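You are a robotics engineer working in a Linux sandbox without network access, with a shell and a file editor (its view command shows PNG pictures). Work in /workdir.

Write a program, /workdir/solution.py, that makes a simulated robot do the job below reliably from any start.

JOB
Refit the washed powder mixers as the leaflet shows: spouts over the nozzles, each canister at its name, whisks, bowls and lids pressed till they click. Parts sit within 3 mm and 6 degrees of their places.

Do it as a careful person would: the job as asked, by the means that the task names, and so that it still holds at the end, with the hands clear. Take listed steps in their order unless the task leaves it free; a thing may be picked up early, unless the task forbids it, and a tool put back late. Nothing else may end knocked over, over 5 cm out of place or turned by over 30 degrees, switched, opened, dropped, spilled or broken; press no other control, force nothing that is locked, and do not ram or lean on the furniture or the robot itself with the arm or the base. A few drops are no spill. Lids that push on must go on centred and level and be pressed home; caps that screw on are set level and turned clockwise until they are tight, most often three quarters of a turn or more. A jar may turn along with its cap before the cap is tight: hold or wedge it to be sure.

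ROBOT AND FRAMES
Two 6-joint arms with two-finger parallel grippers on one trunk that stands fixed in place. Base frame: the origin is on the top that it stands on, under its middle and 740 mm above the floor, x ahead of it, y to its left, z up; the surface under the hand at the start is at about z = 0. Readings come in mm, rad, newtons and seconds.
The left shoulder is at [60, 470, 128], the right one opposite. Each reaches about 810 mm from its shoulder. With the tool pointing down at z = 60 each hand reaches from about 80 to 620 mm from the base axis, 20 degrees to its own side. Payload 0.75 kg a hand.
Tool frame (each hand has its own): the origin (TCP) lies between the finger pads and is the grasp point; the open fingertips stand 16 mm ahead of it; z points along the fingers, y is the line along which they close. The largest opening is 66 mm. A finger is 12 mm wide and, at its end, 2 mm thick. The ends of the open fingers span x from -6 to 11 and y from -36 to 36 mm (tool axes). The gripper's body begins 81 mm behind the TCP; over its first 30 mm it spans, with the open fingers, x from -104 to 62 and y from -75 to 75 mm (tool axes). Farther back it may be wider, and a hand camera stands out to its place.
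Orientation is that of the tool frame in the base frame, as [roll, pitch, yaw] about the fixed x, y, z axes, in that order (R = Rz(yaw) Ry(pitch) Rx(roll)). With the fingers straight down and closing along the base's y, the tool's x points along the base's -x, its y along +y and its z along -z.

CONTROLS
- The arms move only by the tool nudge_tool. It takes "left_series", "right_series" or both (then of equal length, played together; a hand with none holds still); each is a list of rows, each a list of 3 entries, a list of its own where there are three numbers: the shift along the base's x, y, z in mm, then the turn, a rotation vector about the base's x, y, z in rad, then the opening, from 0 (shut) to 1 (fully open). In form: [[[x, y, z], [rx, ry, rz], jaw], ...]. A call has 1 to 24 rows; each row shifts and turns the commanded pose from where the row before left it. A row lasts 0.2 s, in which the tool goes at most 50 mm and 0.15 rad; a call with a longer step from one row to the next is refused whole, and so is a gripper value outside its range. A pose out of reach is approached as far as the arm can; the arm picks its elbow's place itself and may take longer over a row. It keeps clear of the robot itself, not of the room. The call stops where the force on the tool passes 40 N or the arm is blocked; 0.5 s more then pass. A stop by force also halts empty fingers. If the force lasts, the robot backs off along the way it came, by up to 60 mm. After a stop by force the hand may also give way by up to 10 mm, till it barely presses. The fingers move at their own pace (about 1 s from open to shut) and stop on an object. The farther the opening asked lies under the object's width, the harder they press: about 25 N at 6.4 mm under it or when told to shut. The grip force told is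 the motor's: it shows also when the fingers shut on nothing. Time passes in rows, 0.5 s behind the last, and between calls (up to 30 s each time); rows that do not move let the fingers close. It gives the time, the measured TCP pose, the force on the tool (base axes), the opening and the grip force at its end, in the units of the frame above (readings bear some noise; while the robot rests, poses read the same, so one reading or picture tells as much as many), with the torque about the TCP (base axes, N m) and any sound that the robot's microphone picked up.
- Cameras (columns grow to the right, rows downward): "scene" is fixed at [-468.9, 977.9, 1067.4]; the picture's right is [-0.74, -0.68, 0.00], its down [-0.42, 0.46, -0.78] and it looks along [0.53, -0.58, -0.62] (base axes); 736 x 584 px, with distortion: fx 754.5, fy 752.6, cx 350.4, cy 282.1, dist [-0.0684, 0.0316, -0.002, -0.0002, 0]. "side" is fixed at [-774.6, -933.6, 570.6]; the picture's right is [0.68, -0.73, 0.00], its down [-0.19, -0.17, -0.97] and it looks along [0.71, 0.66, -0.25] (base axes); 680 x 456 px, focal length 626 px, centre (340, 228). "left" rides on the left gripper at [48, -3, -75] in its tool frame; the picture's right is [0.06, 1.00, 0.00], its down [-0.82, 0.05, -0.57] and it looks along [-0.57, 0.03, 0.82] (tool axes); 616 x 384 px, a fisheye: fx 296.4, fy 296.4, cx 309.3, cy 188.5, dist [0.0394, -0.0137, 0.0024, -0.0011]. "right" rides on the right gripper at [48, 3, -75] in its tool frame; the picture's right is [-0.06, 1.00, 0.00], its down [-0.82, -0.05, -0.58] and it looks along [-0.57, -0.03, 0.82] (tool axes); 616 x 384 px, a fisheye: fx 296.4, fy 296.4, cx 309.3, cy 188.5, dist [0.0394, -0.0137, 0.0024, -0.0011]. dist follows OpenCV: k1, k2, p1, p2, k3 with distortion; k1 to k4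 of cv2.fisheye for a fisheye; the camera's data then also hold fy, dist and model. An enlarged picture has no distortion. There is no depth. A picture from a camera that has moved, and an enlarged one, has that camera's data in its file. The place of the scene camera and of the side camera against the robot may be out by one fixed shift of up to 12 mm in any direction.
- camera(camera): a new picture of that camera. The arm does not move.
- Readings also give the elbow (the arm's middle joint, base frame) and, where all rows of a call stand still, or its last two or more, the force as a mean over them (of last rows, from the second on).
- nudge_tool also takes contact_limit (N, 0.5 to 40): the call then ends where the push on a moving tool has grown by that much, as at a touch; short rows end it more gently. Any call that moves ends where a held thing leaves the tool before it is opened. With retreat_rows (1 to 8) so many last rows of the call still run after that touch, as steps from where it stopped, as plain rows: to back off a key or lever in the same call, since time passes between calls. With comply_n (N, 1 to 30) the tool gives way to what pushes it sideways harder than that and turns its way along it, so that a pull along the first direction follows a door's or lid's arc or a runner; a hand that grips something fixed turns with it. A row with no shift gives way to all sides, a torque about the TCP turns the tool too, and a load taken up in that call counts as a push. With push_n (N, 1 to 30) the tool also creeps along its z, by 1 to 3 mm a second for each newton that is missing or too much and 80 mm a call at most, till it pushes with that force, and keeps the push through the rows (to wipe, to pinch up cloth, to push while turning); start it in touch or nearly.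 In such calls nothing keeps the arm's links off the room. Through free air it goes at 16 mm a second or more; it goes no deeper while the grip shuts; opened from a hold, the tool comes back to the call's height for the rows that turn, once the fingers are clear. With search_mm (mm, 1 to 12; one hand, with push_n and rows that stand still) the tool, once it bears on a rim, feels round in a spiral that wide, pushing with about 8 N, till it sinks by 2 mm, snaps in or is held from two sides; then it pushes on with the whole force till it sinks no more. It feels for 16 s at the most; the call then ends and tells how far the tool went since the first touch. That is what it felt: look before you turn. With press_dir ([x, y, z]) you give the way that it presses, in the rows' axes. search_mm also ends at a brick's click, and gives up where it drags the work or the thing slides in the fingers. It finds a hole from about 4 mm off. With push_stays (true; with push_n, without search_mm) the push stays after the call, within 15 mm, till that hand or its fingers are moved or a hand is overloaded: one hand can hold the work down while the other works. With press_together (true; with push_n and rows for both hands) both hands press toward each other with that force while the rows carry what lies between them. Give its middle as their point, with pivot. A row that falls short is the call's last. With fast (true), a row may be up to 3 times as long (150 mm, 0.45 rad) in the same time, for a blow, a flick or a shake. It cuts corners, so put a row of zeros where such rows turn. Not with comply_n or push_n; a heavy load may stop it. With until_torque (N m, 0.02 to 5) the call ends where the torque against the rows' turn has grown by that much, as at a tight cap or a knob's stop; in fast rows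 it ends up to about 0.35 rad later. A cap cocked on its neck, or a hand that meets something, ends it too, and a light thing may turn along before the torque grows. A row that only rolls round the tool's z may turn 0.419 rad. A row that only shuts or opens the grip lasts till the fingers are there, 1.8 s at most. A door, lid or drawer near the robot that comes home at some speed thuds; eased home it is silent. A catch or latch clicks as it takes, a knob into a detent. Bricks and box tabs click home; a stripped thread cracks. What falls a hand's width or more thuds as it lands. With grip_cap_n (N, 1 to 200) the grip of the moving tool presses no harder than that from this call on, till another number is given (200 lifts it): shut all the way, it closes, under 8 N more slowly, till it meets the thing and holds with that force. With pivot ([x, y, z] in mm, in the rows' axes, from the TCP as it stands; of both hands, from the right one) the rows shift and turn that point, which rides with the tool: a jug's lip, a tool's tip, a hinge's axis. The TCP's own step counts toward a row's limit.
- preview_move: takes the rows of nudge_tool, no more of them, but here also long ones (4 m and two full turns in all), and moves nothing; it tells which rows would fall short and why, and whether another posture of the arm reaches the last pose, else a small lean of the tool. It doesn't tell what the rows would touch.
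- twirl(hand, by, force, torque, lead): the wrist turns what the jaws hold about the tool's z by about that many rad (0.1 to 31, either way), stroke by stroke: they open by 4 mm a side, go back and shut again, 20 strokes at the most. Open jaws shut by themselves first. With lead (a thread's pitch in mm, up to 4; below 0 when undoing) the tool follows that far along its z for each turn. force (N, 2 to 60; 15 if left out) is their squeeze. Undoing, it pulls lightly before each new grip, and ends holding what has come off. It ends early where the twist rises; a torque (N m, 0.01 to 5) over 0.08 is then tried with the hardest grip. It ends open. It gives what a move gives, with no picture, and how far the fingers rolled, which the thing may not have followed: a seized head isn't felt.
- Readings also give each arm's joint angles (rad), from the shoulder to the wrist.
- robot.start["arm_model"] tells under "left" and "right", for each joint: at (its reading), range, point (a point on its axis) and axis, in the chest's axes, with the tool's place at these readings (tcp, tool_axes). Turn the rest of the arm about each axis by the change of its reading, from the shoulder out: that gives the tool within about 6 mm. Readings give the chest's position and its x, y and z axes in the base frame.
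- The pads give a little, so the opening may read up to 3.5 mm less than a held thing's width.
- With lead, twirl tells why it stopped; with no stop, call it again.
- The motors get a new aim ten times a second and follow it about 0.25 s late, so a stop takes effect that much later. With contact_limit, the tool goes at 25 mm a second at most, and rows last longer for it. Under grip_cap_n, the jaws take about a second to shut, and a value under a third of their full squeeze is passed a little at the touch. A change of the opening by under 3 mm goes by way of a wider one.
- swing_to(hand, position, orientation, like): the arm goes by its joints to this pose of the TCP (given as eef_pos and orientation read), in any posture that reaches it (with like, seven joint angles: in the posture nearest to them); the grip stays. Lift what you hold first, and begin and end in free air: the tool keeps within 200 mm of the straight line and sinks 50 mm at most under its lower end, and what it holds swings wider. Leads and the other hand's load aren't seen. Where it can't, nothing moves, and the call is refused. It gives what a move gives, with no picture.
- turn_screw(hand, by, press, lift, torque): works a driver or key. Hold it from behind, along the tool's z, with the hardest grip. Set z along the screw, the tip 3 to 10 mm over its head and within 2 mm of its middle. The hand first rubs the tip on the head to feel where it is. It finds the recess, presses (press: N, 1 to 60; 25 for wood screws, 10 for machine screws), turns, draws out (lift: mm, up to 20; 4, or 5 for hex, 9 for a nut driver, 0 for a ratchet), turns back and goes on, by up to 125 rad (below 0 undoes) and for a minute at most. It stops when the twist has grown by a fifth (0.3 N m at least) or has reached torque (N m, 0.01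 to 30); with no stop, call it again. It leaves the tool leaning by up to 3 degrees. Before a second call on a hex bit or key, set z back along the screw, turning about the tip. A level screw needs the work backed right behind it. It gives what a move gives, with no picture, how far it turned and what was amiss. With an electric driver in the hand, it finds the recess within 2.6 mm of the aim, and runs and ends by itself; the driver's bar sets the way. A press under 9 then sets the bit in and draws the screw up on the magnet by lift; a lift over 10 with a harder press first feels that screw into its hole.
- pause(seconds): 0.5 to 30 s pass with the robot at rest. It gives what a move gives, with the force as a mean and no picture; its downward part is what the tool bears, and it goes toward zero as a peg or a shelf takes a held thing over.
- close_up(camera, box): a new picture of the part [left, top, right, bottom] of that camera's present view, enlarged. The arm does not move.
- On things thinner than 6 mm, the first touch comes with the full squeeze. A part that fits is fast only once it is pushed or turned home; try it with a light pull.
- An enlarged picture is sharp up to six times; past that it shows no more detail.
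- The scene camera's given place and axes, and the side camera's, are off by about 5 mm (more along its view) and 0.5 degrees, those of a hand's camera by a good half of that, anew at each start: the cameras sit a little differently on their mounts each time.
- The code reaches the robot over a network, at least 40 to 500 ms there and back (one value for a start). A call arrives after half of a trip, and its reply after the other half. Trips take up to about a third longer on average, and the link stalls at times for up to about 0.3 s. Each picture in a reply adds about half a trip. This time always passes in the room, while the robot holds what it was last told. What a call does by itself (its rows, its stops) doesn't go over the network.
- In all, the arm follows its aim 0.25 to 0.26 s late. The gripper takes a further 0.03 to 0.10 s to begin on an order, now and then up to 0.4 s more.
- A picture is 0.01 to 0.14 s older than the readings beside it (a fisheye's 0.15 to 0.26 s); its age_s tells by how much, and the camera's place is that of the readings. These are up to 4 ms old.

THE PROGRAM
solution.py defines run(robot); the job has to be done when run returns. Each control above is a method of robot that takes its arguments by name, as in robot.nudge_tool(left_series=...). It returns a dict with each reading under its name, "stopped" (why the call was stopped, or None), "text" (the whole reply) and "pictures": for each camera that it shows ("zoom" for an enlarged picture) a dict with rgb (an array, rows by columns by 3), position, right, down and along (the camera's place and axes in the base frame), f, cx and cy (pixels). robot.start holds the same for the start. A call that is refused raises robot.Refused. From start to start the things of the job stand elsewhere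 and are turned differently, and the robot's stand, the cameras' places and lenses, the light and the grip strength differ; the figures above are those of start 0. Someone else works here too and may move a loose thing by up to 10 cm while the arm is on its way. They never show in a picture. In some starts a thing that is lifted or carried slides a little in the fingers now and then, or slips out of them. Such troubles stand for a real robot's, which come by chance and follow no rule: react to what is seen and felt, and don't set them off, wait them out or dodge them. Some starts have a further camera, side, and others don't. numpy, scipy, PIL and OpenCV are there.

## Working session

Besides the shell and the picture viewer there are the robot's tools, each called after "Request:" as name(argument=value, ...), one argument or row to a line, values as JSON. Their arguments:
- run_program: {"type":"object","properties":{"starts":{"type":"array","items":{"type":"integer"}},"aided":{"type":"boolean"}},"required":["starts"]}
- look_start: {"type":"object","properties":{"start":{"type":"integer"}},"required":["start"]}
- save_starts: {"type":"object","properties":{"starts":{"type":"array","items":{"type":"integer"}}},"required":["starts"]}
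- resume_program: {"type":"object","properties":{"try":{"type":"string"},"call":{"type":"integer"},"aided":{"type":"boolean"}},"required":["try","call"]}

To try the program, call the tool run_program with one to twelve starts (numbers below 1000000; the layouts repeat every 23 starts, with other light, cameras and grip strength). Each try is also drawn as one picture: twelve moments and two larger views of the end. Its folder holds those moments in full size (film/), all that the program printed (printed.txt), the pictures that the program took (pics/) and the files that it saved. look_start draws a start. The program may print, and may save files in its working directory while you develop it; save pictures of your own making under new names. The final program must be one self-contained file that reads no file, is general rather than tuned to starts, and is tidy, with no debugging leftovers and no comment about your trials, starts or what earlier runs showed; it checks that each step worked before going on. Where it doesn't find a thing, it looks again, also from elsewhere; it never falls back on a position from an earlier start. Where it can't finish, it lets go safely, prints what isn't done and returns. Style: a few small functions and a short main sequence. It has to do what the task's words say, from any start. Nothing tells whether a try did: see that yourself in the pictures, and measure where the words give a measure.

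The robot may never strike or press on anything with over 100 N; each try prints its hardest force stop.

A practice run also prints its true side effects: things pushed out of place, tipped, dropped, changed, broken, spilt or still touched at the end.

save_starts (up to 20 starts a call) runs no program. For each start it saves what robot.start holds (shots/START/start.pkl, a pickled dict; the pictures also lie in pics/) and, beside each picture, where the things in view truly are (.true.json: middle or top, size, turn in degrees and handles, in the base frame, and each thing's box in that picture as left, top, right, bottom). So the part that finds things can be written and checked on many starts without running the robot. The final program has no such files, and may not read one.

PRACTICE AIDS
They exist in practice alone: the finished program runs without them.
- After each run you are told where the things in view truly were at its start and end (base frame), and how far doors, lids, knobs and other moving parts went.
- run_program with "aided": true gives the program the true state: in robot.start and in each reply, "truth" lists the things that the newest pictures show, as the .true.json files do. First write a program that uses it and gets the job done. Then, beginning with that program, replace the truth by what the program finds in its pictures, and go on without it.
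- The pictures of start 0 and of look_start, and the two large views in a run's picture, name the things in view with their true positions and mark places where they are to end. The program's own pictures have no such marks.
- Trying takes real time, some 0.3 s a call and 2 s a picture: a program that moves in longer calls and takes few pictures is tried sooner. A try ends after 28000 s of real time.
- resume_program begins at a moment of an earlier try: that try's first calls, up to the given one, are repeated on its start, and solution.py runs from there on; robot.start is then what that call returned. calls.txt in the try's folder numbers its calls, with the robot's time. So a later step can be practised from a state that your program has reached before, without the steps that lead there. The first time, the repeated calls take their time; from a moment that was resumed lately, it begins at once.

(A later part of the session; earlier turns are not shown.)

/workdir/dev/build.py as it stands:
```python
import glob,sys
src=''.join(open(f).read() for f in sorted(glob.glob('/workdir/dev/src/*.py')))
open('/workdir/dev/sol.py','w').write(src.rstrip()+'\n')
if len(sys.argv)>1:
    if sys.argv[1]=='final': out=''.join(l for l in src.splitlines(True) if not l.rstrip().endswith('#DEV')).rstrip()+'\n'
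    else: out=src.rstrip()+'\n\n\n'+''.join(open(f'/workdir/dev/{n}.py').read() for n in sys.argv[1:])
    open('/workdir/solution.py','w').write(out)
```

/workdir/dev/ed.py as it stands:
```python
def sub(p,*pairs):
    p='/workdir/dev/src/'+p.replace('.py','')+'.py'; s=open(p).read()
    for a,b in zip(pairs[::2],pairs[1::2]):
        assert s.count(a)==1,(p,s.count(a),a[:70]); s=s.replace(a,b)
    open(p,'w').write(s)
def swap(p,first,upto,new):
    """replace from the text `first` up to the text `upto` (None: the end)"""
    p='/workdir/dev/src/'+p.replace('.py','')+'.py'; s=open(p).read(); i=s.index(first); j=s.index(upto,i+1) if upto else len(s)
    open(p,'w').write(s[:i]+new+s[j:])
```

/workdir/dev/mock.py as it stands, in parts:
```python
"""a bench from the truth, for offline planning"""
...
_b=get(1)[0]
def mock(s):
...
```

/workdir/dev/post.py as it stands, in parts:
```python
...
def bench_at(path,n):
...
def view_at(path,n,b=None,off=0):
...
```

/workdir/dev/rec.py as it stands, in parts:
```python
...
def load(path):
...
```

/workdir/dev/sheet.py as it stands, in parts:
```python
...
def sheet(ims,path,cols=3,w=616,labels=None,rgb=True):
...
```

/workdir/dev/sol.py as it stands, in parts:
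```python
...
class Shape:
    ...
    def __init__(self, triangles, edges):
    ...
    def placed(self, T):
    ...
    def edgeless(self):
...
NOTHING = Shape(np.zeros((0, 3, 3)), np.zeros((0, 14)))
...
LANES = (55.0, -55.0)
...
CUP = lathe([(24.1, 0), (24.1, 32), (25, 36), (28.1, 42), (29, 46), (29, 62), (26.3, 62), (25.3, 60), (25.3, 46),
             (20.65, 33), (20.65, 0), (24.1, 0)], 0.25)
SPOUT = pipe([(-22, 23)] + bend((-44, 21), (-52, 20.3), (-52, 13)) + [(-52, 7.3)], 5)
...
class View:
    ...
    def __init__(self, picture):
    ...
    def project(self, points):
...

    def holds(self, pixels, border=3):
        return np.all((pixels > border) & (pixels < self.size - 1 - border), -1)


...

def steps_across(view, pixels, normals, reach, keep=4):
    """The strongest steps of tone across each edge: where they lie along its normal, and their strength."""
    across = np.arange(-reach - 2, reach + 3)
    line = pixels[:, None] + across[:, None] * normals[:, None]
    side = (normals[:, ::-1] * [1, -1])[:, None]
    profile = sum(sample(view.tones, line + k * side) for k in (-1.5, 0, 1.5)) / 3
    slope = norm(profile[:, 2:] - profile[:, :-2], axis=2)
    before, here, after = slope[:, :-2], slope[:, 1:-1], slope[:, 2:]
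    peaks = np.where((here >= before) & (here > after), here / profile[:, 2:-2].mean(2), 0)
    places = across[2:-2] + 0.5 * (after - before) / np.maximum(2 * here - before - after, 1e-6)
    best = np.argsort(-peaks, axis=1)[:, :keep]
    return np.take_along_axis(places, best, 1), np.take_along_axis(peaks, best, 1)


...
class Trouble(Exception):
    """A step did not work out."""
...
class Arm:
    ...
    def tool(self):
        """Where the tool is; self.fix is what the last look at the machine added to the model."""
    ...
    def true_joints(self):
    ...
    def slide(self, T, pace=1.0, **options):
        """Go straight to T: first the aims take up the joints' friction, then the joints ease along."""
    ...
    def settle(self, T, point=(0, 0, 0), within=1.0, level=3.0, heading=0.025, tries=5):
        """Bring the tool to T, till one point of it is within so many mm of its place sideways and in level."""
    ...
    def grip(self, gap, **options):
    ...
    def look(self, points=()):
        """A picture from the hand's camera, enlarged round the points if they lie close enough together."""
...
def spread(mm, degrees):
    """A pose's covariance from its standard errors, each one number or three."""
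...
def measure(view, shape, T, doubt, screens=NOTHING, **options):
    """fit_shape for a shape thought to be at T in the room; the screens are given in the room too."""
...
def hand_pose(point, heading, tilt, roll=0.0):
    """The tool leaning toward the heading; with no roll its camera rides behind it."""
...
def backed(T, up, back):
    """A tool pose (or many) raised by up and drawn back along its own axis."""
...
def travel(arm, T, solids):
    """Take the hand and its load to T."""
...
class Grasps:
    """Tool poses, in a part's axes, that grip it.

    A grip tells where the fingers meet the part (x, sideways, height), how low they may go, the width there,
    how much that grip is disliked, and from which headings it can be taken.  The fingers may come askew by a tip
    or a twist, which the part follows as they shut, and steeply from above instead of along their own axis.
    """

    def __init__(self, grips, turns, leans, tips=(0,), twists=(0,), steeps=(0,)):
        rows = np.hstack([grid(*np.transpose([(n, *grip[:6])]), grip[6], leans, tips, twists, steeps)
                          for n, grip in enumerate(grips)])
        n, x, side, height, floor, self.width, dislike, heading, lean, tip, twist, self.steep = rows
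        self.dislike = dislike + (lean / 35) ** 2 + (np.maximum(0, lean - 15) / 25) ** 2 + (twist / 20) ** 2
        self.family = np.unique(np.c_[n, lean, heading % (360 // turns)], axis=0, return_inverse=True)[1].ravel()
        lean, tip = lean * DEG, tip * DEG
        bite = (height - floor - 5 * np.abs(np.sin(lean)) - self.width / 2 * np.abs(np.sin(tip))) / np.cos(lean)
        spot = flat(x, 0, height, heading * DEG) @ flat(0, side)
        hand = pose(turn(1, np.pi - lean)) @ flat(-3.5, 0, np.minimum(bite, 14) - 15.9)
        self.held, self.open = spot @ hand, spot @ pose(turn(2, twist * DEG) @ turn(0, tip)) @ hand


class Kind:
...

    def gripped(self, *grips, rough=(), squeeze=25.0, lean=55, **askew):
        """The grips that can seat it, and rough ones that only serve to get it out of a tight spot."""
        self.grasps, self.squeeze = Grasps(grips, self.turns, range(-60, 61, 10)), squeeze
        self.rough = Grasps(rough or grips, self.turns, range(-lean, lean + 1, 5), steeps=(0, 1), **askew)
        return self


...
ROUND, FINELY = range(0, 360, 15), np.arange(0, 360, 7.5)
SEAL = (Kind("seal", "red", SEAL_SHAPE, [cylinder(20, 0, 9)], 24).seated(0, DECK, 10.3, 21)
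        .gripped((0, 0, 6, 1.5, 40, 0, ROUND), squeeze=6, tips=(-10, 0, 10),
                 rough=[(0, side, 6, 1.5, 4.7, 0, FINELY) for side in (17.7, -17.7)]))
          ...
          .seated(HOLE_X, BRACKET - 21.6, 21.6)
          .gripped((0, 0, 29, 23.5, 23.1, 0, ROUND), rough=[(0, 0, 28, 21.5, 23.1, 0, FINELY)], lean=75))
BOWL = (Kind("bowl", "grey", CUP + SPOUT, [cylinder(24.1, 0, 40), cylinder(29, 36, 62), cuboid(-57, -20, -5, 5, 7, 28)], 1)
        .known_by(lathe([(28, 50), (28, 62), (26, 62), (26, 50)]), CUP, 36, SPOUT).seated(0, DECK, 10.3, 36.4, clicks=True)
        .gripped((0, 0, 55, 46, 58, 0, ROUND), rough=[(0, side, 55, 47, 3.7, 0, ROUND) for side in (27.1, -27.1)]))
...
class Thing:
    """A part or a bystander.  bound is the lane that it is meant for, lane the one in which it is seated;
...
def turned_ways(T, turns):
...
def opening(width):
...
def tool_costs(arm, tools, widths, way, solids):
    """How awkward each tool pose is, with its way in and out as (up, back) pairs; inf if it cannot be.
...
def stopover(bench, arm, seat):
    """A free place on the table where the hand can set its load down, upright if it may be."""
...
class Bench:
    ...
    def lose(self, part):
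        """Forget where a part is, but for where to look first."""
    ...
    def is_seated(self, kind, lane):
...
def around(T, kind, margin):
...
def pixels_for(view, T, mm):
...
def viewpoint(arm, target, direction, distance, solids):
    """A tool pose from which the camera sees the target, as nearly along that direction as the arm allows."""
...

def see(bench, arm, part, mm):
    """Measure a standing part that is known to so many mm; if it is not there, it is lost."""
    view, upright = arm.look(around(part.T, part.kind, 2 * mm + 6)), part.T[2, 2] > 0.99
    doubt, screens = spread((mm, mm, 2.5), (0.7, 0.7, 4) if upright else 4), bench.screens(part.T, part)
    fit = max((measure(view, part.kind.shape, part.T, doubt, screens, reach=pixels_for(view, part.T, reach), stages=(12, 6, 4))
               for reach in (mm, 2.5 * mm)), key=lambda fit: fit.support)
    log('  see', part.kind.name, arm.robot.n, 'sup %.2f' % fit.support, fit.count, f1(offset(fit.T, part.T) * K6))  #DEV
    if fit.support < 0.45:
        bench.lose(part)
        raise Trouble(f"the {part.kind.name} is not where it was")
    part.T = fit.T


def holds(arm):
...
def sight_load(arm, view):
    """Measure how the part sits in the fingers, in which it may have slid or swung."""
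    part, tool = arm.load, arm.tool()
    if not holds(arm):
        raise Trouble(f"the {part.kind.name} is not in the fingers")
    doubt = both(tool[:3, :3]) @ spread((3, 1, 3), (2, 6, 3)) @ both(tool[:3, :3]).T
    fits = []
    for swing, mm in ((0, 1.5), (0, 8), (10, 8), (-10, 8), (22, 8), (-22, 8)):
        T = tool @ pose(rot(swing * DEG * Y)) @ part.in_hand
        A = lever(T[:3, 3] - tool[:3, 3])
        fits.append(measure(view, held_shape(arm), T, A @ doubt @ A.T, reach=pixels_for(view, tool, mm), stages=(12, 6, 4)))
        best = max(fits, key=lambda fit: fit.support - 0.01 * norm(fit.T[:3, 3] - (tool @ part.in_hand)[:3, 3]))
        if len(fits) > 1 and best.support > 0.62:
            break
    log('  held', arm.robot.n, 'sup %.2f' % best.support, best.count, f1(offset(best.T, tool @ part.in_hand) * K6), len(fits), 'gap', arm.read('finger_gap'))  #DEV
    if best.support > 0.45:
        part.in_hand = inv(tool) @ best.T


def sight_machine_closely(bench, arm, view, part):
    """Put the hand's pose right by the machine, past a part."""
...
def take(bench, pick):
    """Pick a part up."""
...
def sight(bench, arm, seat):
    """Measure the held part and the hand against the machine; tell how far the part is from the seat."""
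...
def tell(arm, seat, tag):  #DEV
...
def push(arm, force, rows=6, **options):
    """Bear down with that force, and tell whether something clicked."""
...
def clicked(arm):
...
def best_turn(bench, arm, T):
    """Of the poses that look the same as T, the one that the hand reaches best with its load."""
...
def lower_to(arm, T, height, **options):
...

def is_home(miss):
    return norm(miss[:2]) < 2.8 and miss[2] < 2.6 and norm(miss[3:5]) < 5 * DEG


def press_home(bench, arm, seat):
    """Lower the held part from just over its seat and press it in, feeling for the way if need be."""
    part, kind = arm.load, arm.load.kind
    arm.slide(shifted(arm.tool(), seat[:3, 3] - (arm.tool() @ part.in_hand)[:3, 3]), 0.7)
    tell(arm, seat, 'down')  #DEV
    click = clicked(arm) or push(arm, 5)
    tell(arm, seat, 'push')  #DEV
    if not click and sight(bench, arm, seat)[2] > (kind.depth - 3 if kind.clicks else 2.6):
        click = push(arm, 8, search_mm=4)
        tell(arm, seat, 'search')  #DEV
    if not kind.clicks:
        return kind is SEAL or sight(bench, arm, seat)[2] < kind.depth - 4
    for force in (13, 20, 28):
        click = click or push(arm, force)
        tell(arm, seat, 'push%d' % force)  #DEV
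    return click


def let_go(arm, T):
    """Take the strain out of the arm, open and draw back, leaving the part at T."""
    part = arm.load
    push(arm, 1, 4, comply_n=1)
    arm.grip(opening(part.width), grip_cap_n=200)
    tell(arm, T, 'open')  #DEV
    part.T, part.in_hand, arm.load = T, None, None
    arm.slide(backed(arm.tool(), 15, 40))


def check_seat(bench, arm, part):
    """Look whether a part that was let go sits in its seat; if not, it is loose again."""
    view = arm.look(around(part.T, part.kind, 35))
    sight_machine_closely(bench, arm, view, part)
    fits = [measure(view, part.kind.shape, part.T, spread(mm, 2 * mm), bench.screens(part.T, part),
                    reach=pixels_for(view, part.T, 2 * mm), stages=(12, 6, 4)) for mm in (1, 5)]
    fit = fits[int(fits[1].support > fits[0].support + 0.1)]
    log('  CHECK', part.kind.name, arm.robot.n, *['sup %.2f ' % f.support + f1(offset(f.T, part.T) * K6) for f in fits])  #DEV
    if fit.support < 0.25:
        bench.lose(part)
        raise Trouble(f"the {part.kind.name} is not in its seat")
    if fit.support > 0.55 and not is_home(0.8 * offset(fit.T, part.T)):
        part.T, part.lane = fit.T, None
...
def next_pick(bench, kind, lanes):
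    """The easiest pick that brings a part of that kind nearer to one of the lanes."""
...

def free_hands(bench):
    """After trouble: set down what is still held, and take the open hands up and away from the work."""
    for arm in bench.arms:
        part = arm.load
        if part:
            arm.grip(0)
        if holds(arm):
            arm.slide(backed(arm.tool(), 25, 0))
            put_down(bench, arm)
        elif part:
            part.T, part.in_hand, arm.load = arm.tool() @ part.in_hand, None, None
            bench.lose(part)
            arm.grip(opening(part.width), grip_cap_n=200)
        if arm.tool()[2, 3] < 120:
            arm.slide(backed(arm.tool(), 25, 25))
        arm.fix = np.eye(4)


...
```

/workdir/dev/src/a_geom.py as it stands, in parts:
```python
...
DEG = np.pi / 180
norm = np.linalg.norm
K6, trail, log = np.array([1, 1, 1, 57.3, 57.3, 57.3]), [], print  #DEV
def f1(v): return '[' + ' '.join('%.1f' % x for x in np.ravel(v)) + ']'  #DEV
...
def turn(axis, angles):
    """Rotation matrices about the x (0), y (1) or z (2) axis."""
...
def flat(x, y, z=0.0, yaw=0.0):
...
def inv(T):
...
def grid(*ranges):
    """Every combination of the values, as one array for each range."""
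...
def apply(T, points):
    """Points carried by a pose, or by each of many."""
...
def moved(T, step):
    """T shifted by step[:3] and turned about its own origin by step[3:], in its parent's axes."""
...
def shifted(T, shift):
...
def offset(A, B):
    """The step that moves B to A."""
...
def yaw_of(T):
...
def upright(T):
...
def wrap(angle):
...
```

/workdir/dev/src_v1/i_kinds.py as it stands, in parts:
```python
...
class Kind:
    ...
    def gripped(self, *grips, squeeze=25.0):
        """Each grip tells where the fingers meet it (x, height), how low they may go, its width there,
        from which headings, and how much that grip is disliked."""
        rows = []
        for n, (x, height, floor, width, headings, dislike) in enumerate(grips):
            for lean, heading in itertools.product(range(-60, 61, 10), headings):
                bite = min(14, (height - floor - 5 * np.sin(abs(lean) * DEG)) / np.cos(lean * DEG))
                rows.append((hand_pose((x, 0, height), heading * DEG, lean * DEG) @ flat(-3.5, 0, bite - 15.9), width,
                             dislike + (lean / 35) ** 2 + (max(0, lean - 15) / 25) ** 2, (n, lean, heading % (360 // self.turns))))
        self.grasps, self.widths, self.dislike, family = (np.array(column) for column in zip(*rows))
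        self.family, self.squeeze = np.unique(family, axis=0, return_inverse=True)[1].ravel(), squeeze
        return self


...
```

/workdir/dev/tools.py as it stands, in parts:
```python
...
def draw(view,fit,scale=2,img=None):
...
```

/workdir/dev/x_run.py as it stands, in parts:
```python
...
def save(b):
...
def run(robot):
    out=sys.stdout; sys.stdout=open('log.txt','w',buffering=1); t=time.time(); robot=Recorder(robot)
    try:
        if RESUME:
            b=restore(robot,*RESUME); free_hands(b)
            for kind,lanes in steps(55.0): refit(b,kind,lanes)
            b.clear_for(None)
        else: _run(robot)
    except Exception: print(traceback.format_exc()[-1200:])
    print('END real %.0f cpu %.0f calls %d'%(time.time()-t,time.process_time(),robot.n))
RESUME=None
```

View /workdir/shots/16/pics/000_scene.png

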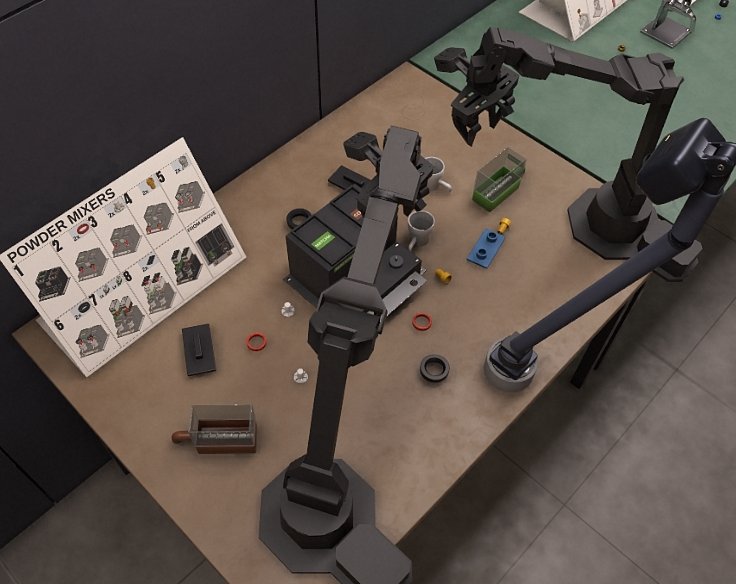

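```bash
cd /workdir; cat > /tmp/e2.py <<'E'
from ed import *
sub('i_kinds','def __init__(self, grips, turns, leans, tips=(0,), twists=(0,), steeps=(0,)):','def __init__(self, grips, turns, leans, tips=(0,), twists=(0,), steeps=(0,), deepest=14):',
 'self.dislike = dislike + (lean / 35) ** 2 + (np.maximum(0, lean - 15) / 25) ** 2 + (twist / 20) ** 2',
 'slant = np.where(np.abs(lean) > 60, 3, (lean / 35) ** 2 + (np.maximum(0, lean - 15) / 25) ** 2)\n        self.dislike = dislike + slant + (twist / 20) ** 2',
 '''        bite = (height - floor - 5 * np.abs(np.sin(lean)) - self.width / 2 * np.abs(np.sin(tip))) / np.cos(lean)
''','''        depth = height - floor - 5 * np.abs(np.sin(lean)) - self.width / 2 * np.abs(np.sin(tip))
        bite = np.minimum(depth / np.maximum(np.cos(lean), 0.01), deepest)
''','np.minimum(bite, 14) - 15.9','bite - 15.9',
 'squeeze=25.0, lean=55, **askew):','squeeze=25.0, leans=range(-55, 56, 5), **askew):',
 'range(-lean, lean + 1, 5), steeps','leans, steeps',
 'rough=[(0, 0, 28, 21.5, 23.1, 0, FINELY)], lean=75))','rough=[(0, 0, 28, 21.5, 23.1, 0, FINELY)],\n                   leans=range(-110, 111, 10), deepest=6.5))',
 '''and steeply from above instead of along their own axis.''','''and steeply from above instead of along their own axis.
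    Leans of over 60 degrees are for a part that lies on its side.''')
E
PYTHONPATH=$PYTHONPATH:dev python3 /tmp/e2.py && python3 dev/build.py x_run && export OMP_NUM_THREADS=1 OPENBLAS_NUM_THREADS=1 && python3 dev/t27.py && python3 -u dev/t9.py 16,22,1
```

```text
matcha canister [311.5 -350.0 0.0] [0.0 0.0 1.0] 89
nozzle [231.9 -259.6 7.1] [0.2 -1.0 0.1] -93
nozzle stand [224.0 -205.0 0.0] [0.0 0.0 1.0] 104
all 32 [3.19 3.19 3.49] [[ 0.08 -0.41 -0.91]
 [ 0.08 -0.41 -0.91]
 [ 0.08 -0.41 -0.91]] [1. 0. 1.]
none 150 [1.61 1.61 2.28] [[-0.19  0.68 -0.7 ]
 [-0.19  0.68 -0.7 ]
 [-0.16  0.55 -0.82]] [0. 1. 1.]
robot 150 [1.61 1.61 2.28] [[-0.19  0.68 -0.7 ]
 [-0.19  0.68 -0.7 ]
 [-0.16  0.55 -0.82]] [0. 1. 1.]
matcha canister [311.5 -350.0 0.0] 32 3.187357058662008
16 7s |se l0 r0 |wh l0 l0 |no l1 r6(R0 s0) inf 1.1 >(137,-210) r1 |bo r0 0.0 >(150,-60) l0 r0 |st l0 l7 |ma r0 0.5 >(120,-120) l0 |co l2 |li l1 r3
22 5s |se l0 l0 |wh l0 l0 |no r0 r13 |bo r1 r0 |st l0 l0 |ma r0 1.5 >(90,-180) l1 |co l0 0.7 >(120,150) r0 |li l1 l4 1.1 >(150,180) r1
1 4s |se l0 l1 |wh l0 l6(R20 s0) 0.1 >(150,120) r0 |no r6 r0 |bo r0 r0 |st l0 r1 |ma r2 |co l0 0.2 >(150,0) r0 |li l4 r5
```

```bash
cd /workdir; cat > /tmp/e3.py <<'E'
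from ed import *
swap('m_work','def see(','def holds','''def headed(view, kind, fit, screens=NOTHING):
    """The pose of a fit.  A bowl's round body tells nothing of its heading, so that is taken from its spout alone."""
    if kind is BOWL:
        screens, doubt = screens + CUP.edgeless().placed(fit.T), spread(0.2, (0.3, 0.3, 3))
        spout = max((measure(view, SPOUT, fit.T @ flat(0, 0, 0, yaw * DEG), doubt, screens, stages=(6, 4, 3))
                     for yaw in range(-24, 25, 4)), key=lambda fit: fit.support)
        log('  spout sup %.2f %d turn %.1f' % (spout.support, spout.count, wrap(yaw_of(spout.T) - yaw_of(fit.T)) / DEG))  #DEV
        if spout.support > 0.62:
            return fit.T @ flat(0, 0, 0, yaw_of(spout.T) - yaw_of(fit.T))
    return fit.T


def see(bench, arm, part, mm):
    """Measure a standing part that is known to so many mm; if it is not there, it is lost."""
    view = arm.look(around(part.T, part.kind, 2 * mm + 6))
    doubt, screens = spread((mm, mm, 2.5), (0.7, 0.7, 4) if upright(part.T) else 4), bench.screens(part.T, part)
    fit = max((measure(view, part.kind.shape, part.T, doubt, screens, reach=pixels_for(view, part.T, reach), stages=(12, 6, 4))
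               for reach in (mm, 2.5 * mm)), key=lambda fit: fit.support)
    log('  see', part.kind.name, arm.robot.n, 'sup %.2f' % fit.support, fit.count, f1(offset(fit.T, part.T) * K6))  #DEV
    if fit.support < 0.45:
        bench.lose(part)
        raise Trouble(f"the {part.kind.name} is not where it was")
    part.T = headed(view, part.kind, fit, screens)


''')
sub('m_work','part.in_hand = inv(tool) @ best.T','part.in_hand = inv(tool) @ headed(view, part.kind, best)')
swap('m_work','def is_home',None,'''def press_home(bench, arm, seat):
    """Lower the held part from just over its seat and press it in, feeling for the way if need be."""
    part, kind = arm.load, arm.load.kind
    way = seat[:3, 3] - (arm.tool() @ part.in_hand)[:3, 3]
    arm.slide(shifted(arm.tool(), np.maximum(way, -13)), 0.7)
    tell(arm, seat, 'down')  #DEV
    click = clicked(arm) or push(arm, 5, 6 + int(kind.depth / 5))
    tell(arm, seat, 'push')  #DEV
    if not click and sight(bench, arm, seat)[2] > (kind.depth - 3 if kind.clicks else 2.6):
        click = push(arm, 8, search_mm=4)
        tell(arm, seat, 'search')  #DEV
    if not kind.clicks:
        return sight(bench, arm, seat)[2] < kind.depth - 4
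    for force in (13, 20, 28):
        click = click or push(arm, force)
        tell(arm, seat, 'push%d' % force)  #DEV
    return click


def let_go(arm, T):
    """Open and draw back, leaving the part at T."""
    part = arm.load
    arm.grip(opening(part.width), grip_cap_n=200)
    tell(arm, T, 'open')  #DEV
    part.T, part.in_hand, arm.load = T, None, None
    arm.slide(backed(arm.tool(), 15, 40))


def ease_off(arm):
    push(arm, 1, 4, comply_n=1)


def pat_down(bench, arm, seal, T):
    """Press with the fingertips on the highest point of a seal that sits cocked on its boss, at T."""
    rim, tip, solids = apply(turned_ways(T, 24), [(17.7, 0, 9)])[:, 0], (3.9, 0, 15.9), bench.solids(seal)
    tools = hand_pose(rim[rim[:, 2].argmax()], *grid(ROUND, (0, 10, 20, 30)) * DEG) @ inv(flat(*tip))
    costs = tool_costs(arm, tools, 0, [(15, 0), (15, 40)], solids) + norm(tools[:, :3, 0] - arm.tool()[:3, 0], axis=1)
    arm.jaw = 0
    travel(arm, backed(tools[costs.argmin()], 20, 0), solids)
    arm.settle(backed(tools[costs.argmin()], 5, 0), tip)
    push(arm, 6, 8)
    log('  PAT', f1(apply(arm.tool(), tip) - T[:3, 3]))  #DEV
    arm.jaw = 1
    arm.slide(backed(arm.tool(), 15, 40))


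def inspect(bench, arm, part):
    """Measure a part that should be in its seat, at part.T: its pose, and how well the picture bears that out."""
    view, screens = arm.look(around(part.T, part.kind, 35)), bench.screens(part.T, part)
    sight_machine_closely(bench, arm, view, part)
    near, far = (measure(view, part.kind.shape, part.T, spread(mm, 2 * mm), screens, reach=pixels_for(view, part.T, 2 * mm),
                         stages=stages) for mm, stages in ((1, (12, 6, 4)), (5, (16, 12, 8, 6, 4))))
    fit = far if far.support > near.support + 0.1 else near
    log('  CHECK', part.kind.name, arm.robot.n, *['sup %.2f ' % f.support + f1(offset(f.T, part.T) * K6) for f in (near, far)])  #DEV
    return headed(view, part.kind, fit, screens), fit.support


def is_home(kind, miss):
    return norm(miss[:2]) < 3.5 and miss[2] < 3 and norm(miss[3:5]) < 6 * DEG and (kind.turns > 2 or abs(miss[5]) < 6 * DEG)


def check_seat(bench, arm, part):
    """Look whether a part that was let go sits in its seat, from other sides too if in doubt; if not, it is loose again."""
    kind, seat = part.kind, part.T
    for side in (0.4, -0.4, None):
        T, support = inspect(bench, arm, part)
        if support > 0.58 and is_home(kind, offset(T, seat)):
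            part.lane = part.bound
            return
        if side and kind is SEAL and support > 0.45 and norm(offset(T, seat)[:2]) < 5:
            pat_down(bench, arm, part, T)
        elif side:
            travel(arm, viewpoint(arm, seat[:3, 3], (0.5, side, -1), 210, bench.solids()), bench.solids())
    part.T = T
    if support < 0.5:
        bench.lose(part)
    raise Trouble(f"the {kind.name} is not right in its seat")


def put_on(bench, arm):
    """Seat the held part.  A seal is only started on its boss, and drops the rest of the way."""
    part, kind = arm.load, arm.load.kind
    seat = best_turn(bench, arm, bench.seat(kind, part.bound))
    travel(arm, backed(seat @ inv(part.in_hand), kind.hover + 3, 0), bench.solids())
    for _ in range(3):
        sight(bench, arm, seat)
        lower_to(arm, seat, kind.depth + 9, within=1.5)
        sight(bench, arm, seat)
        lower_to(arm, seat, kind.depth + 3.5, within=0.8, heading=min(0.025, 0.9 / kind.size.max()))
        tell(arm, seat, 'over')  #DEV
        if kind is SEAL:
            lower_to(arm, seat, kind.depth - 3, within=0.8, level=2.5, tries=3)
            tell(arm, seat, 'down')  #DEV
        elif press_home(bench, arm, seat):
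            ease_off(arm)
        else:
            arm.slide(backed(arm.tool(), kind.depth + 12 - (arm.tool() @ part.in_hand - seat)[2, 3], 0))
            continue
        let_go(arm, seat)
        return check_seat(bench, arm, part)
    raise Trouble(f"the {kind.name} does not go home")


def put_down(bench, arm):
    """Set the held part down on the table, at a place from which it can be taken to a seat."""
    part = arm.load
    arm.fix = np.eye(4)
    T = best_turn(bench, arm, stopover(bench, arm, bench.seat(part.kind, part.bound)))
    travel(arm, backed(T @ inv(part.in_hand), 30, 0), bench.solids())
    sight_load(arm, arm.look(around(T, part.kind, 30)))
    lower_to(arm, T, 3, within=3)
    push(arm, 3)
    tell(arm, T, 'set down')  #DEV
    ease_off(arm)
    let_go(arm, shifted(T, (arm.tool() @ part.in_hand - T)[:3, 3] * [1, 1, 0]))


''')
swap('n_main','def free_hands','def steps','''def give_up_load(bench, arm):
    """A part has left the fingers: it may have fallen into its seat, or else it is lost."""
    part, T = arm.load, arm.tool() @ arm.load.in_hand
    seat = bench.seat(part.kind, part.bound)
    if norm((T - seat)[:2, 3]) < 15 and (T - seat)[2, 3] < 70:
        let_go(arm, seat)
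        check_seat(bench, arm, part)
    else:
        part.T, part.in_hand, arm.load = T, None, None
        bench.lose(part)
        arm.grip(opening(part.width), grip_cap_n=200)


def free_hands(bench):
    """After trouble: set down what is still held, and take the open hands up and away from the work."""
    for arm in bench.arms:
        if arm.load:
            arm.grip(0)
        if holds(arm):
            arm.slide(backed(arm.tool(), 25, 0))
            put_down(bench, arm)
        elif arm.load:
            give_up_load(bench, arm)
        if arm.tool()[2, 3] < 120:
            arm.slide(backed(arm.tool(), 25, 25))
        arm.fix = np.eye(4)


def refit(bench, kind, lanes):
    """Seat a part of that kind in each of the lanes.  After trouble, try anew and shun the postures in which it came."""
    troubled = False
    for arm in bench.arms:
        arm.shunned = []
    for _ in range(14):
        save(bench)  #DEV
        try:
            if troubled:
                free_hands(bench)
            troubled, empty = False, [lane for lane in lanes if not bench.is_seated(kind, lane)]
            if not empty:
                return
            pick = next_pick(bench, kind, empty)
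            take(bench, pick)
            (put_on if pick.direct else put_down)(bench, pick.arm)
        except Trouble as trouble:
            print(f"Trying again: {trouble}")
            troubled = True
            for arm in bench.arms:
                arm.shunned.append(arm.true_joints())
    raise Trouble(f"the {kind.name} could not be fitted")


''')
E
PYTHONPATH=$PYTHONPATH:dev python3 /tmp/e3.py && python3 dev/build.py x_run && export OMP_NUM_THREADS=1 OPENBLAS_NUM_THREADS=1; cat > dev/t22.py <<'E'
from post import *
import re,time
for p in sorted(glob.glob('/workdir/runs/022_start*/log.txt')):
    run=p.split('/')[-2]
    for l in open(p):
        m=re.match(r'\s+CHECK (seal|bowl) (\d+) sup (\S+)',l)
        if not m or float(m[3])>(0.6 if m[1]=='seal' else 0.70): continue
        n=int(m[2]); b=bench_at(run,n-1); b,arm,v=view_at(run,n,b); k=SEAL if m[1]=='seal' else BOWL
        T=min((b.seat(k,y) for y in LANES),key=lambda U:norm(U[:2,3]-arm.tool()[:2,3])); part=Thing(k,T)
        arm.look=lambda *a:v; arm.robot=type('R',(),{'n':n}); t=time.process_time()
        U,s=inspect(b,arm,part); print(run,f1(offset(U,T)*K6),'%.2f'%s,'%.1fs'%(time.process_time()-t))
E
python3 dev/t22.py
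```

```text
  mach sup 0.82 617 [-0.2 1.5 0.6 -0.1 0.1 0.0]
  CHECK seal 84 sup 0.48 [0.5 -1.5 2.7 -2.6 3.3 0.2] sup 0.51 [0.8 -1.5 3.7 -4.2 0.0 0.6]
022_start28 [0.5 -1.5 2.7 -2.6 3.3 0.2] 0.48 0.3s
  mach sup 0.86 1339 [-0.3 0.6 -1.0 0.0 0.0 -0.1]
  CHECK seal 83 sup 0.30 [0.7 1.9 0.5 -0.4 3.1 0.3] sup 0.52 [0.4 -0.7 7.0 4.5 8.0 -0.3]
022_start37 [0.4 -0.7 7.0 4.5 8.0 -0.3] 0.52 0.5s
  mach sup 0.81 1335 [-0.1 -0.6 -0.2 0.1 0.0 0.1]
  CHECK bowl 360 sup 0.69 [-0.4 -0.1 -0.8 -0.0 0.5 1.3] sup 0.69 [-0.5 -0.2 -0.9 -0.1 0.6 1.3]
  spout sup 0.72 43 turn 11.8
022_start39 [-0.4 -0.1 -0.8 0.0 0.5 13.1] 0.69 1.3s
  mach sup 0.83 1067 [0.5 0.2 -1.0 -0.0 -0.0 0.0]
  CHECK seal 62 sup 0.34 [-0.1 0.3 -0.9 -0.9 2.1 0.3] sup 0.50 [-1.2 -0.2 7.9 0.9 7.9 2.4]
022_start42 [-1.2 -0.2 7.9 0.9 7.9 2.4] 0.50 0.3s
  mach sup 0.81 1210 [1.6 -0.0 -0.2 -0.0 0.6 -0.2]
  CHECK bowl 226 sup 0.69 [-0.4 -0.1 -1.0 -0.3 0.5 2.5] sup 0.62 [-1.0 0.5 0.2 0.5 0.9 3.1]
  spout sup 0.92 43 turn -17.2
022_start49 [-0.4 -0.1 -1.0 -0.4 0.4 -14.7] 0.69 1.0s
```

```bash
cd /workdir; export OMP_NUM_THREADS=1 OPENBLAS_NUM_THREADS=1; cat > dev/t28.py <<'E'
from post import *
ims=[]
for run,n in (('022_start37',83),('022_start42',62),('022_start28',84)):
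    b=bench_at(run,n-1); b,arm,v=view_at(run,n,b); k=SEAL
    T=min((b.seat(k,y) for y in LANES),key=lambda U:norm(U[:2,3]-arm.tool()[:2,3])); part=Thing(k,T)
    sight_machine_closely(b,arm,v,part); sc=b.screens(T,part)
    fs=[measure(v,k.shape,moved(T,np.r_[0,0,5,.25*np.cos(a),.25*np.sin(a),0]),spread(3,8),sc,reach=pixels_for(v,T,4),stages=(12,6,4)) for a in np.arange(8)*np.pi/4]
    fs.sort(key=lambda f:-f.support)
    for f in fs[:4]: print(run,'%.2f'%f.support,f.count,f1(offset(f.T,T)*K6))
    f=fs[0]; f.T=f.seen; im=draw(v,f,3); c=(v.project(f.T[:3,3])*3).astype(int); ims.append(im[max(0,c[1]-260):c[1]+260,max(0,c[0]-260):c[0]+260])
sheet(ims,'pics/a.png',cols=3,w=420)
E
rm -f pics/a.png; python3 dev/t28.py
```

```text
  mach sup 0.86 1339 [-0.3 0.6 -1.0 0.0 0.0 -0.1]
022_start37 0.84 360 [1.6 -0.8 6.8 5.4 17.5 -0.5]
022_start37 0.84 360 [1.6 -0.8 6.8 5.4 17.5 -0.4]
022_start37 0.52 385 [0.4 -0.7 7.0 5.1 8.0 -1.6]
022_start37 0.40 343 [1.1 -2.3 3.9 -12.2 14.0 -0.5]
  mach sup 0.83 1067 [0.5 0.2 -1.0 -0.0 -0.0 0.0]
022_start42 0.82 346 [1.0 -0.2 6.3 0.9 16.8 -0.7]
022_start42 0.82 346 [1.0 -0.2 6.3 0.9 16.8 -1.2]
022_start42 0.45 359 [-0.9 0.2 8.0 -5.6 10.8 -0.2]
022_start42 0.38 371 [0.4 1.3 4.5 -12.6 -1.3 0.3]
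  mach sup 0.82 617 [-0.2 1.5 0.6 -0.1 0.1 0.0]
022_start28 0.65 400 [0.1 -0.2 5.1 9.9 11.0 0.2]
022_start28 0.64 382 [0.0 -0.3 5.0 9.2 11.5 -0.0]
022_start28 0.63 401 [0.1 -0.2 5.0 10.0 10.7 -0.1]
022_start28 0.63 375 [-0.0 -0.4 4.7 7.6 11.9 -1.8]
```

View /workdir/pics/a.png

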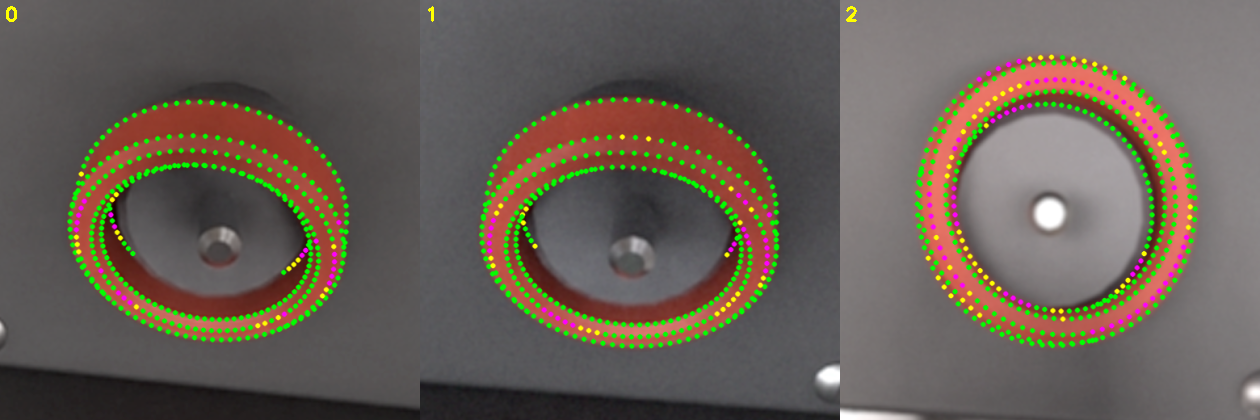

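```bash
cd /workdir; cat > /tmp/e4.py <<'E'
from ed import *
swap('m_work','def inspect','def is_home','''def inspect(bench, arm, part):
    """Measure a part that should be in its seat at part.T, or else is cocked there: its pose, and how well that is borne out."""
    kind, view, screens = part.kind, arm.look(around(part.T, part.kind, 35)), bench.screens(part.T, part)
    sight_machine_closely(bench, arm, view, part)

    def fit_from(T, mm):
        return measure(view, kind.shape, T, spread(mm, 2 * mm), screens, reach=pixels_for(view, T, 2 * mm), stages=(12, 6, 4))

    best, tilt = fit_from(part.T, 1), min(0.26, kind.depth / kind.size.min())
    others = [fit_from(part.T, 5)]
    if best.support < 0.64:
        others += [fit_from(moved(part.T, np.r_[Z * kind.depth / 2, turn(2, a * DEG) @ X * tilt]), 3.5) for a in range(0, 360, 45)]
    fit = max([best] + others, key=lambda fit: fit.support + 0.1 * (fit is best))
    log('  CHECK', kind.name, arm.robot.n, *['sup %.2f ' % f.support + f1(offset(f.T, part.T) * K6) for f in {best, fit}])  #DEV
    return headed(view, kind, fit, screens), fit.support


''')
sub('m_work','support > 0.45 and norm(offset(T, seat)[:2]) < 5','support > 0.55 and norm(offset(T, seat)[:2]) < 5')
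E
PYTHONPATH=$PYTHONPATH:dev python3 /tmp/e4.py && python3 dev/build.py x_run && export OMP_NUM_THREADS=1 OPENBLAS_NUM_THREADS=1; python3 dev/t22.py | grep 022
ls runs/022_start37/*.pkl; sed -n 76,84p runs/022_start37/calls.txt | cut -c1-120
```

```text
022_start28 [0.1 -0.2 5.1 10.0 11.0 0.0] 0.65 0.9s
022_start37 [1.6 -0.8 6.8 5.4 17.5 -0.6] 0.84 1.1s
022_start39 [-0.4 -0.1 -0.8 0.0 0.5 13.1] 0.69 1.2s
022_start42 [1.0 -0.2 6.3 0.9 16.8 -0.6] 0.82 0.9s
022_start49 [-0.4 -0.1 -1.0 -0.4 0.4 -14.7] 0.69 1.1s
runs/022_start37/calls.pkl
runs/022_start37/ck_106.pkl
runs/022_start37/ck_35.pkl
runs/022_start37/ck_60.pkl
runs/022_start37/ck_83.pkl
76 190.8 s nudge_tool
77 192.6 s nudge_tool
78 192.8 s camera
79 198.7 s nudge_tool
80 200.1 s nudge_tool
81 201.2 s nudge_tool
82 204.6 s nudge_tool
83 204.7 s close_up
84 210.1 s nudge_tool
```

```bash
cd /workdir; cat dev/build.py; sed -i 's/b=restore(robot,\*RESUME); free_hands(b)/b=restore(robot,*RESUME); HOOK(b); free_hands(b)/; s/^RESUME=None/RESUME=None\nHOOK=lambda b:None/' dev/x_run.py; cat > /tmp/tail.py <<'E'
RESUME=('022_start37',83)
def HOOK(b):
    part=[t for t in b.things if t.kind is SEAL and t.lane==-55][0]; part.lane=None
    try: check_seat(b,b.arms[0],part)
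    except Trouble as e: print('T',e)
E
python3 dev/build.py x_run; cat /tmp/tail.py >> solution.py; grep -n "TAKE seal" runs/022_start37/log.txt
```

```text
import glob,sys
src=''.join(open(f).read() for f in sorted(glob.glob('/workdir/dev/src/*.py')))
open('/workdir/dev/sol.py','w').write(src.rstrip()+'\n')
if len(sys.argv)>1:
    if sys.argv[1]=='final': out=''.join(l for l in src.splitlines(True) if not l.rstrip().endswith('#DEV')).rstrip()+'\n'
    else: out=src.rstrip()+'\n\n\n'+''.join(open(f'/workdir/dev/{n}.py').read() for n in sys.argv[1:])
    open('/workdir/solution.py','w').write(out)
19:TAKE seal left call 35 cost 0.7 lean 10 width 40.0 direct True
43:TAKE seal left call 60 cost 0.8 lean 10 width 40.0 direct True
```

Request:
resume_program(
  try="022_start37",
  call=83,
)

```text
start 37: the program ran to its end; ended at 2649 s after 1025 calls; force stops 0; side effects: mix lid0 is still touched; picture: runs/024_start37/film.png
truly, at the start (base frame, mm): bowl seal middle [277.0, 226.0, 5.0], turned -173.0 degrees; drink nozzle middle [162.0, -64.0, 17.0], turned 9.0 degrees; steam trap middle [469.0, 388.0, 10.0], turned -93.0 degrees; matcha canister middle [194.0, -380.0, 50.0], turned -19.0 degrees; bowl seal middle [216.0, 254.0, 5.0], turned -176.0 degrees; drink nozzle middle [183.0, -257.0, 17.0], turned 13.0 degrees; steam trap middle [351.0, 383.0, 10.0], turned -108.0 degrees; cocoa canister middle [253.0, 416.0, 50.0], turned 175.0 degrees; whisk wheel middle [470.0, 15.0, 13.0], turned 124.0 degrees; mixer bowl middle [330.0, -115.0, 31.0], turned 103.0 degrees; canister lid middle [496.0, -123.0, 14.0], turned 0.0 degrees; whisk wheel middle [38.0, 203.0, 13.0], turned -145.0 degrees; mixer bowl middle [344.0, -251.0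, 31.0], turned -83.0 degrees; canister lid middle [431.0, 227.0, 14.0], turned 98.0 degrees; nozzle stand middle [205.0, -165.0, 11.0], turned -90.0 degrees
truly, at the end (base frame, mm): bowl seal middle [265.0, -5.0, 60.0], turned -145.0 degrees; drink nozzle middle [213.0, 105.0, 31.0], turned -93.0 degrees; steam trap middle [265.0, 105.0, 119.0], turned -73.0 degrees; matcha canister middle [340.0, 106.0, 190.0], turned -90.0 degrees; bowl seal middle [265.0, 105.0, 60.0], turned -123.0 degrees; drink nozzle middle [214.0, -5.0, 31.0], turned 117.0 degrees; steam trap middle [264.0, -5.0, 119.0], turned -110.0 degrees; cocoa canister middle [484.0, 226.0, 28.0], turned 1.0 degrees; mixer bowl middle [251.0, 105.0, 86.0], turned -90.0 degrees; canister lid middle [369.0, -4.0, 205.0], turned -91.0 degrees; whisk wheel middle [266.0, 105.0, 79.0], turned -44.0 degrees; mixer bowl middle [251.0, -5.0, 86.0], turned -90.0 degrees; canister lid middle [366.0, 106.0, 247.0], turned -90.0 degrees; nozzle stand middle [205.0, -165.0, 11.0], turned -90.0 degrees
```

```bash
cd /workdir; grep -E "Trying|Giving|STOP|LOOKED|Traceback|END|TAKE|PAT|CHECK|HEARD|way |^T " runs/024_start37/log.txt | cut -c1-170 | head -120
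```

```text
  CHECK seal 84 sup 0.84 [1.6 -0.8 6.8 5.4 17.5 -0.0] sup 0.32 [0.4 1.3 -0.1 -2.7 4.3 -0.0]
  PAT [-14.8 1.0 12.3]
  CHECK seal 91 sup 0.81 [-0.2 0.1 5.4 -0.4 13.8 -1.1] sup 0.45 [0.7 0.1 2.6 -0.2 1.3 0.0]
  PAT [-15.6 0.1 4.7]
  CHECK seal 96 sup 0.79 [-0.3 0.1 0.6 -0.1 0.1 -0.2]
TAKE whisk left call 96 cost 0.1 lean 10 width 13 direct True
    HEARD 114 snap
  CHECK whisk 118 sup 0.82 [-0.3 -0.0 0.8 -0.1 2.6 -0.0]
TAKE whisk left call 118 cost 7.2 lean 30 width 13.0 direct False
TAKE whisk left call 138 cost 0.1 lean 10 width 13 direct True
    HEARD 160 snap
  CHECK whisk 164 sup 0.81 [-0.3 0.0 0.8 -0.0 3.0 -0.0]
TAKE nozzle left call 164 cost 0.1 lean 0 width 23.1 direct True
  way 4 gap 10 room 0.45
  CHECK nozzle 185 sup 0.72 [0.0 0.6 0.2 0.0 -0.3 0.2]
TAKE nozzle right call 185 cost 0.2 lean 10 width 23.1 direct True
  way 4 gap 9 room 0.70
  CHECK nozzle 211 sup 0.68 [-0.3 -0.0 -0.8 0.6 0.7 -0.2] sup 0.81 [0.6 -0.1 -1.1 0.3 -0.9 2.8]
TAKE bowl right call 211 cost 0.0 lean 0 width 58 direct True
    HEARD 231 snap
  CHECK bowl 235 sup 0.79 [-0.4 -0.0 -1.0 -0.2 0.5 0.1]
TAKE bowl right call 235 cost 0.1 lean 10 width 58 direct False
TAKE bowl left call 250 cost 0.0 lean 0 width 58 direct True
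    HEARD 272 snap
  CHECK bowl 276 sup 0.77 [-0.3 0.0 -1.0 0.2 0.5 0.0]
TAKE steam trap left call 276 cost 0.0 lean 0 width 58.0 direct True
  way 5 gap 11 room 0.43
  CHECK steam trap 299 sup 0.83 [-1.0 0.2 0.7 -0.3 -0.4 -0.2]
TAKE steam trap left call 299 cost 0.0 lean 0 width 58.0 direct True
  way 5 gap 11 room 0.61
  CHECK steam trap 321 sup 0.81 [0.0 0.3 0.8 -0.3 -0.6 0.1]
TAKE matcha canister right call 321 cost 0.0 lean 0 width 55.8 direct False
  way 5 gap -9 room 0.49
TAKE matcha canister left call 337 cost 0.2 lean 10 width 55.8 direct True
  CHECK matcha canister 363 sup 0.82 [-0.2 0.2 -1.4 0.1 -0.2 0.3]
TAKE cocoa canister left call 363 cost 1.5 lean 40 width 55.8 direct True
  CHECK cocoa canister 396 sup 0.80 [1.1 0.1 -1.7 0.0 0.3 -0.5] sup 0.66 [-0.1 0.2 -1.2 -0.0 -0.7 -0.5]
TAKE lid left call 396 cost 0.6 lean 20 width 13.2 direct True
    STOP 397 stopped in row 11 (left hand): the held thing left the tool; the commanded pose is now the measured one
Trying again: the hand was stopped on its way: stopped in row 11 (left hand): the held thing left the tool; the commanded pose is now the measured one
TAKE lid left call 397 cost 0.6 lean 20 width 13.2 direct True
Trying again: the lid is not where it was
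  LOOKED FOR lid ('[352.4 220.3 -0.4]', '[-0.0 0.0 1.0]', np.float64(0.6404366499853267))
TAKE lid left call 407 cost 1.0 lean 30 width 13.2 direct True
    HEARD 427 snap
  CHECK lid 431 sup 0.92 [0.7 -0.1 -0.8 -0.7 0.2 0.3]
TAKE lid right call 431 cost 1.7 lean 40 width 13.2 direct True
Trying again: the lid does not go home
TAKE lid right call 503 cost 2.5 lean 30 width 50.0 direct True
Trying again: the lid does not go home
TAKE lid right call 575 cost 2.8 lean 30 width 50.0 direct True
Trying again: the lid does not go home
TAKE lid left call 643 cost 2.4 lean 30 width 50.0 direct True
Trying again: the lid does not go home
  way 7 gap 8 room 0.40
TAKE lid right call 713 cost 2.8 lean 40 width 13.2 direct True
Trying again: the lid does not go home
TAKE lid left call 774 cost 3.0 lean 40 width 13.2 direct True
Trying again: the lid does not go home
TAKE lid right call 843 cost 3.1 lean 30 width 50.0 direct True
Trying again: the lid does not go home
TAKE lid right call 914 cost 3.7 lean 30 width 50.0 direct True
Trying again: the lid does not go home
TAKE lid right call 979 cost 3.9 lean 30 width 50.0 direct True
Trying again: the lid does not go home
    STOP 1035 row 7 (row 7: the arm would meet the robot's body; short by 3.0 mm and 0.0 rad)
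Trying again: the hand was stopped: row 7 (row 7: the arm would meet the robot's body; short by 3.0 mm and 0.0 rad)
TAKE lid left call 1045 cost 3.3 lean 30 width 50.0 direct True
Trying again: the lid does not go home
Traceback (most recent call last):
END real 2620 cpu 366 calls 1108
```

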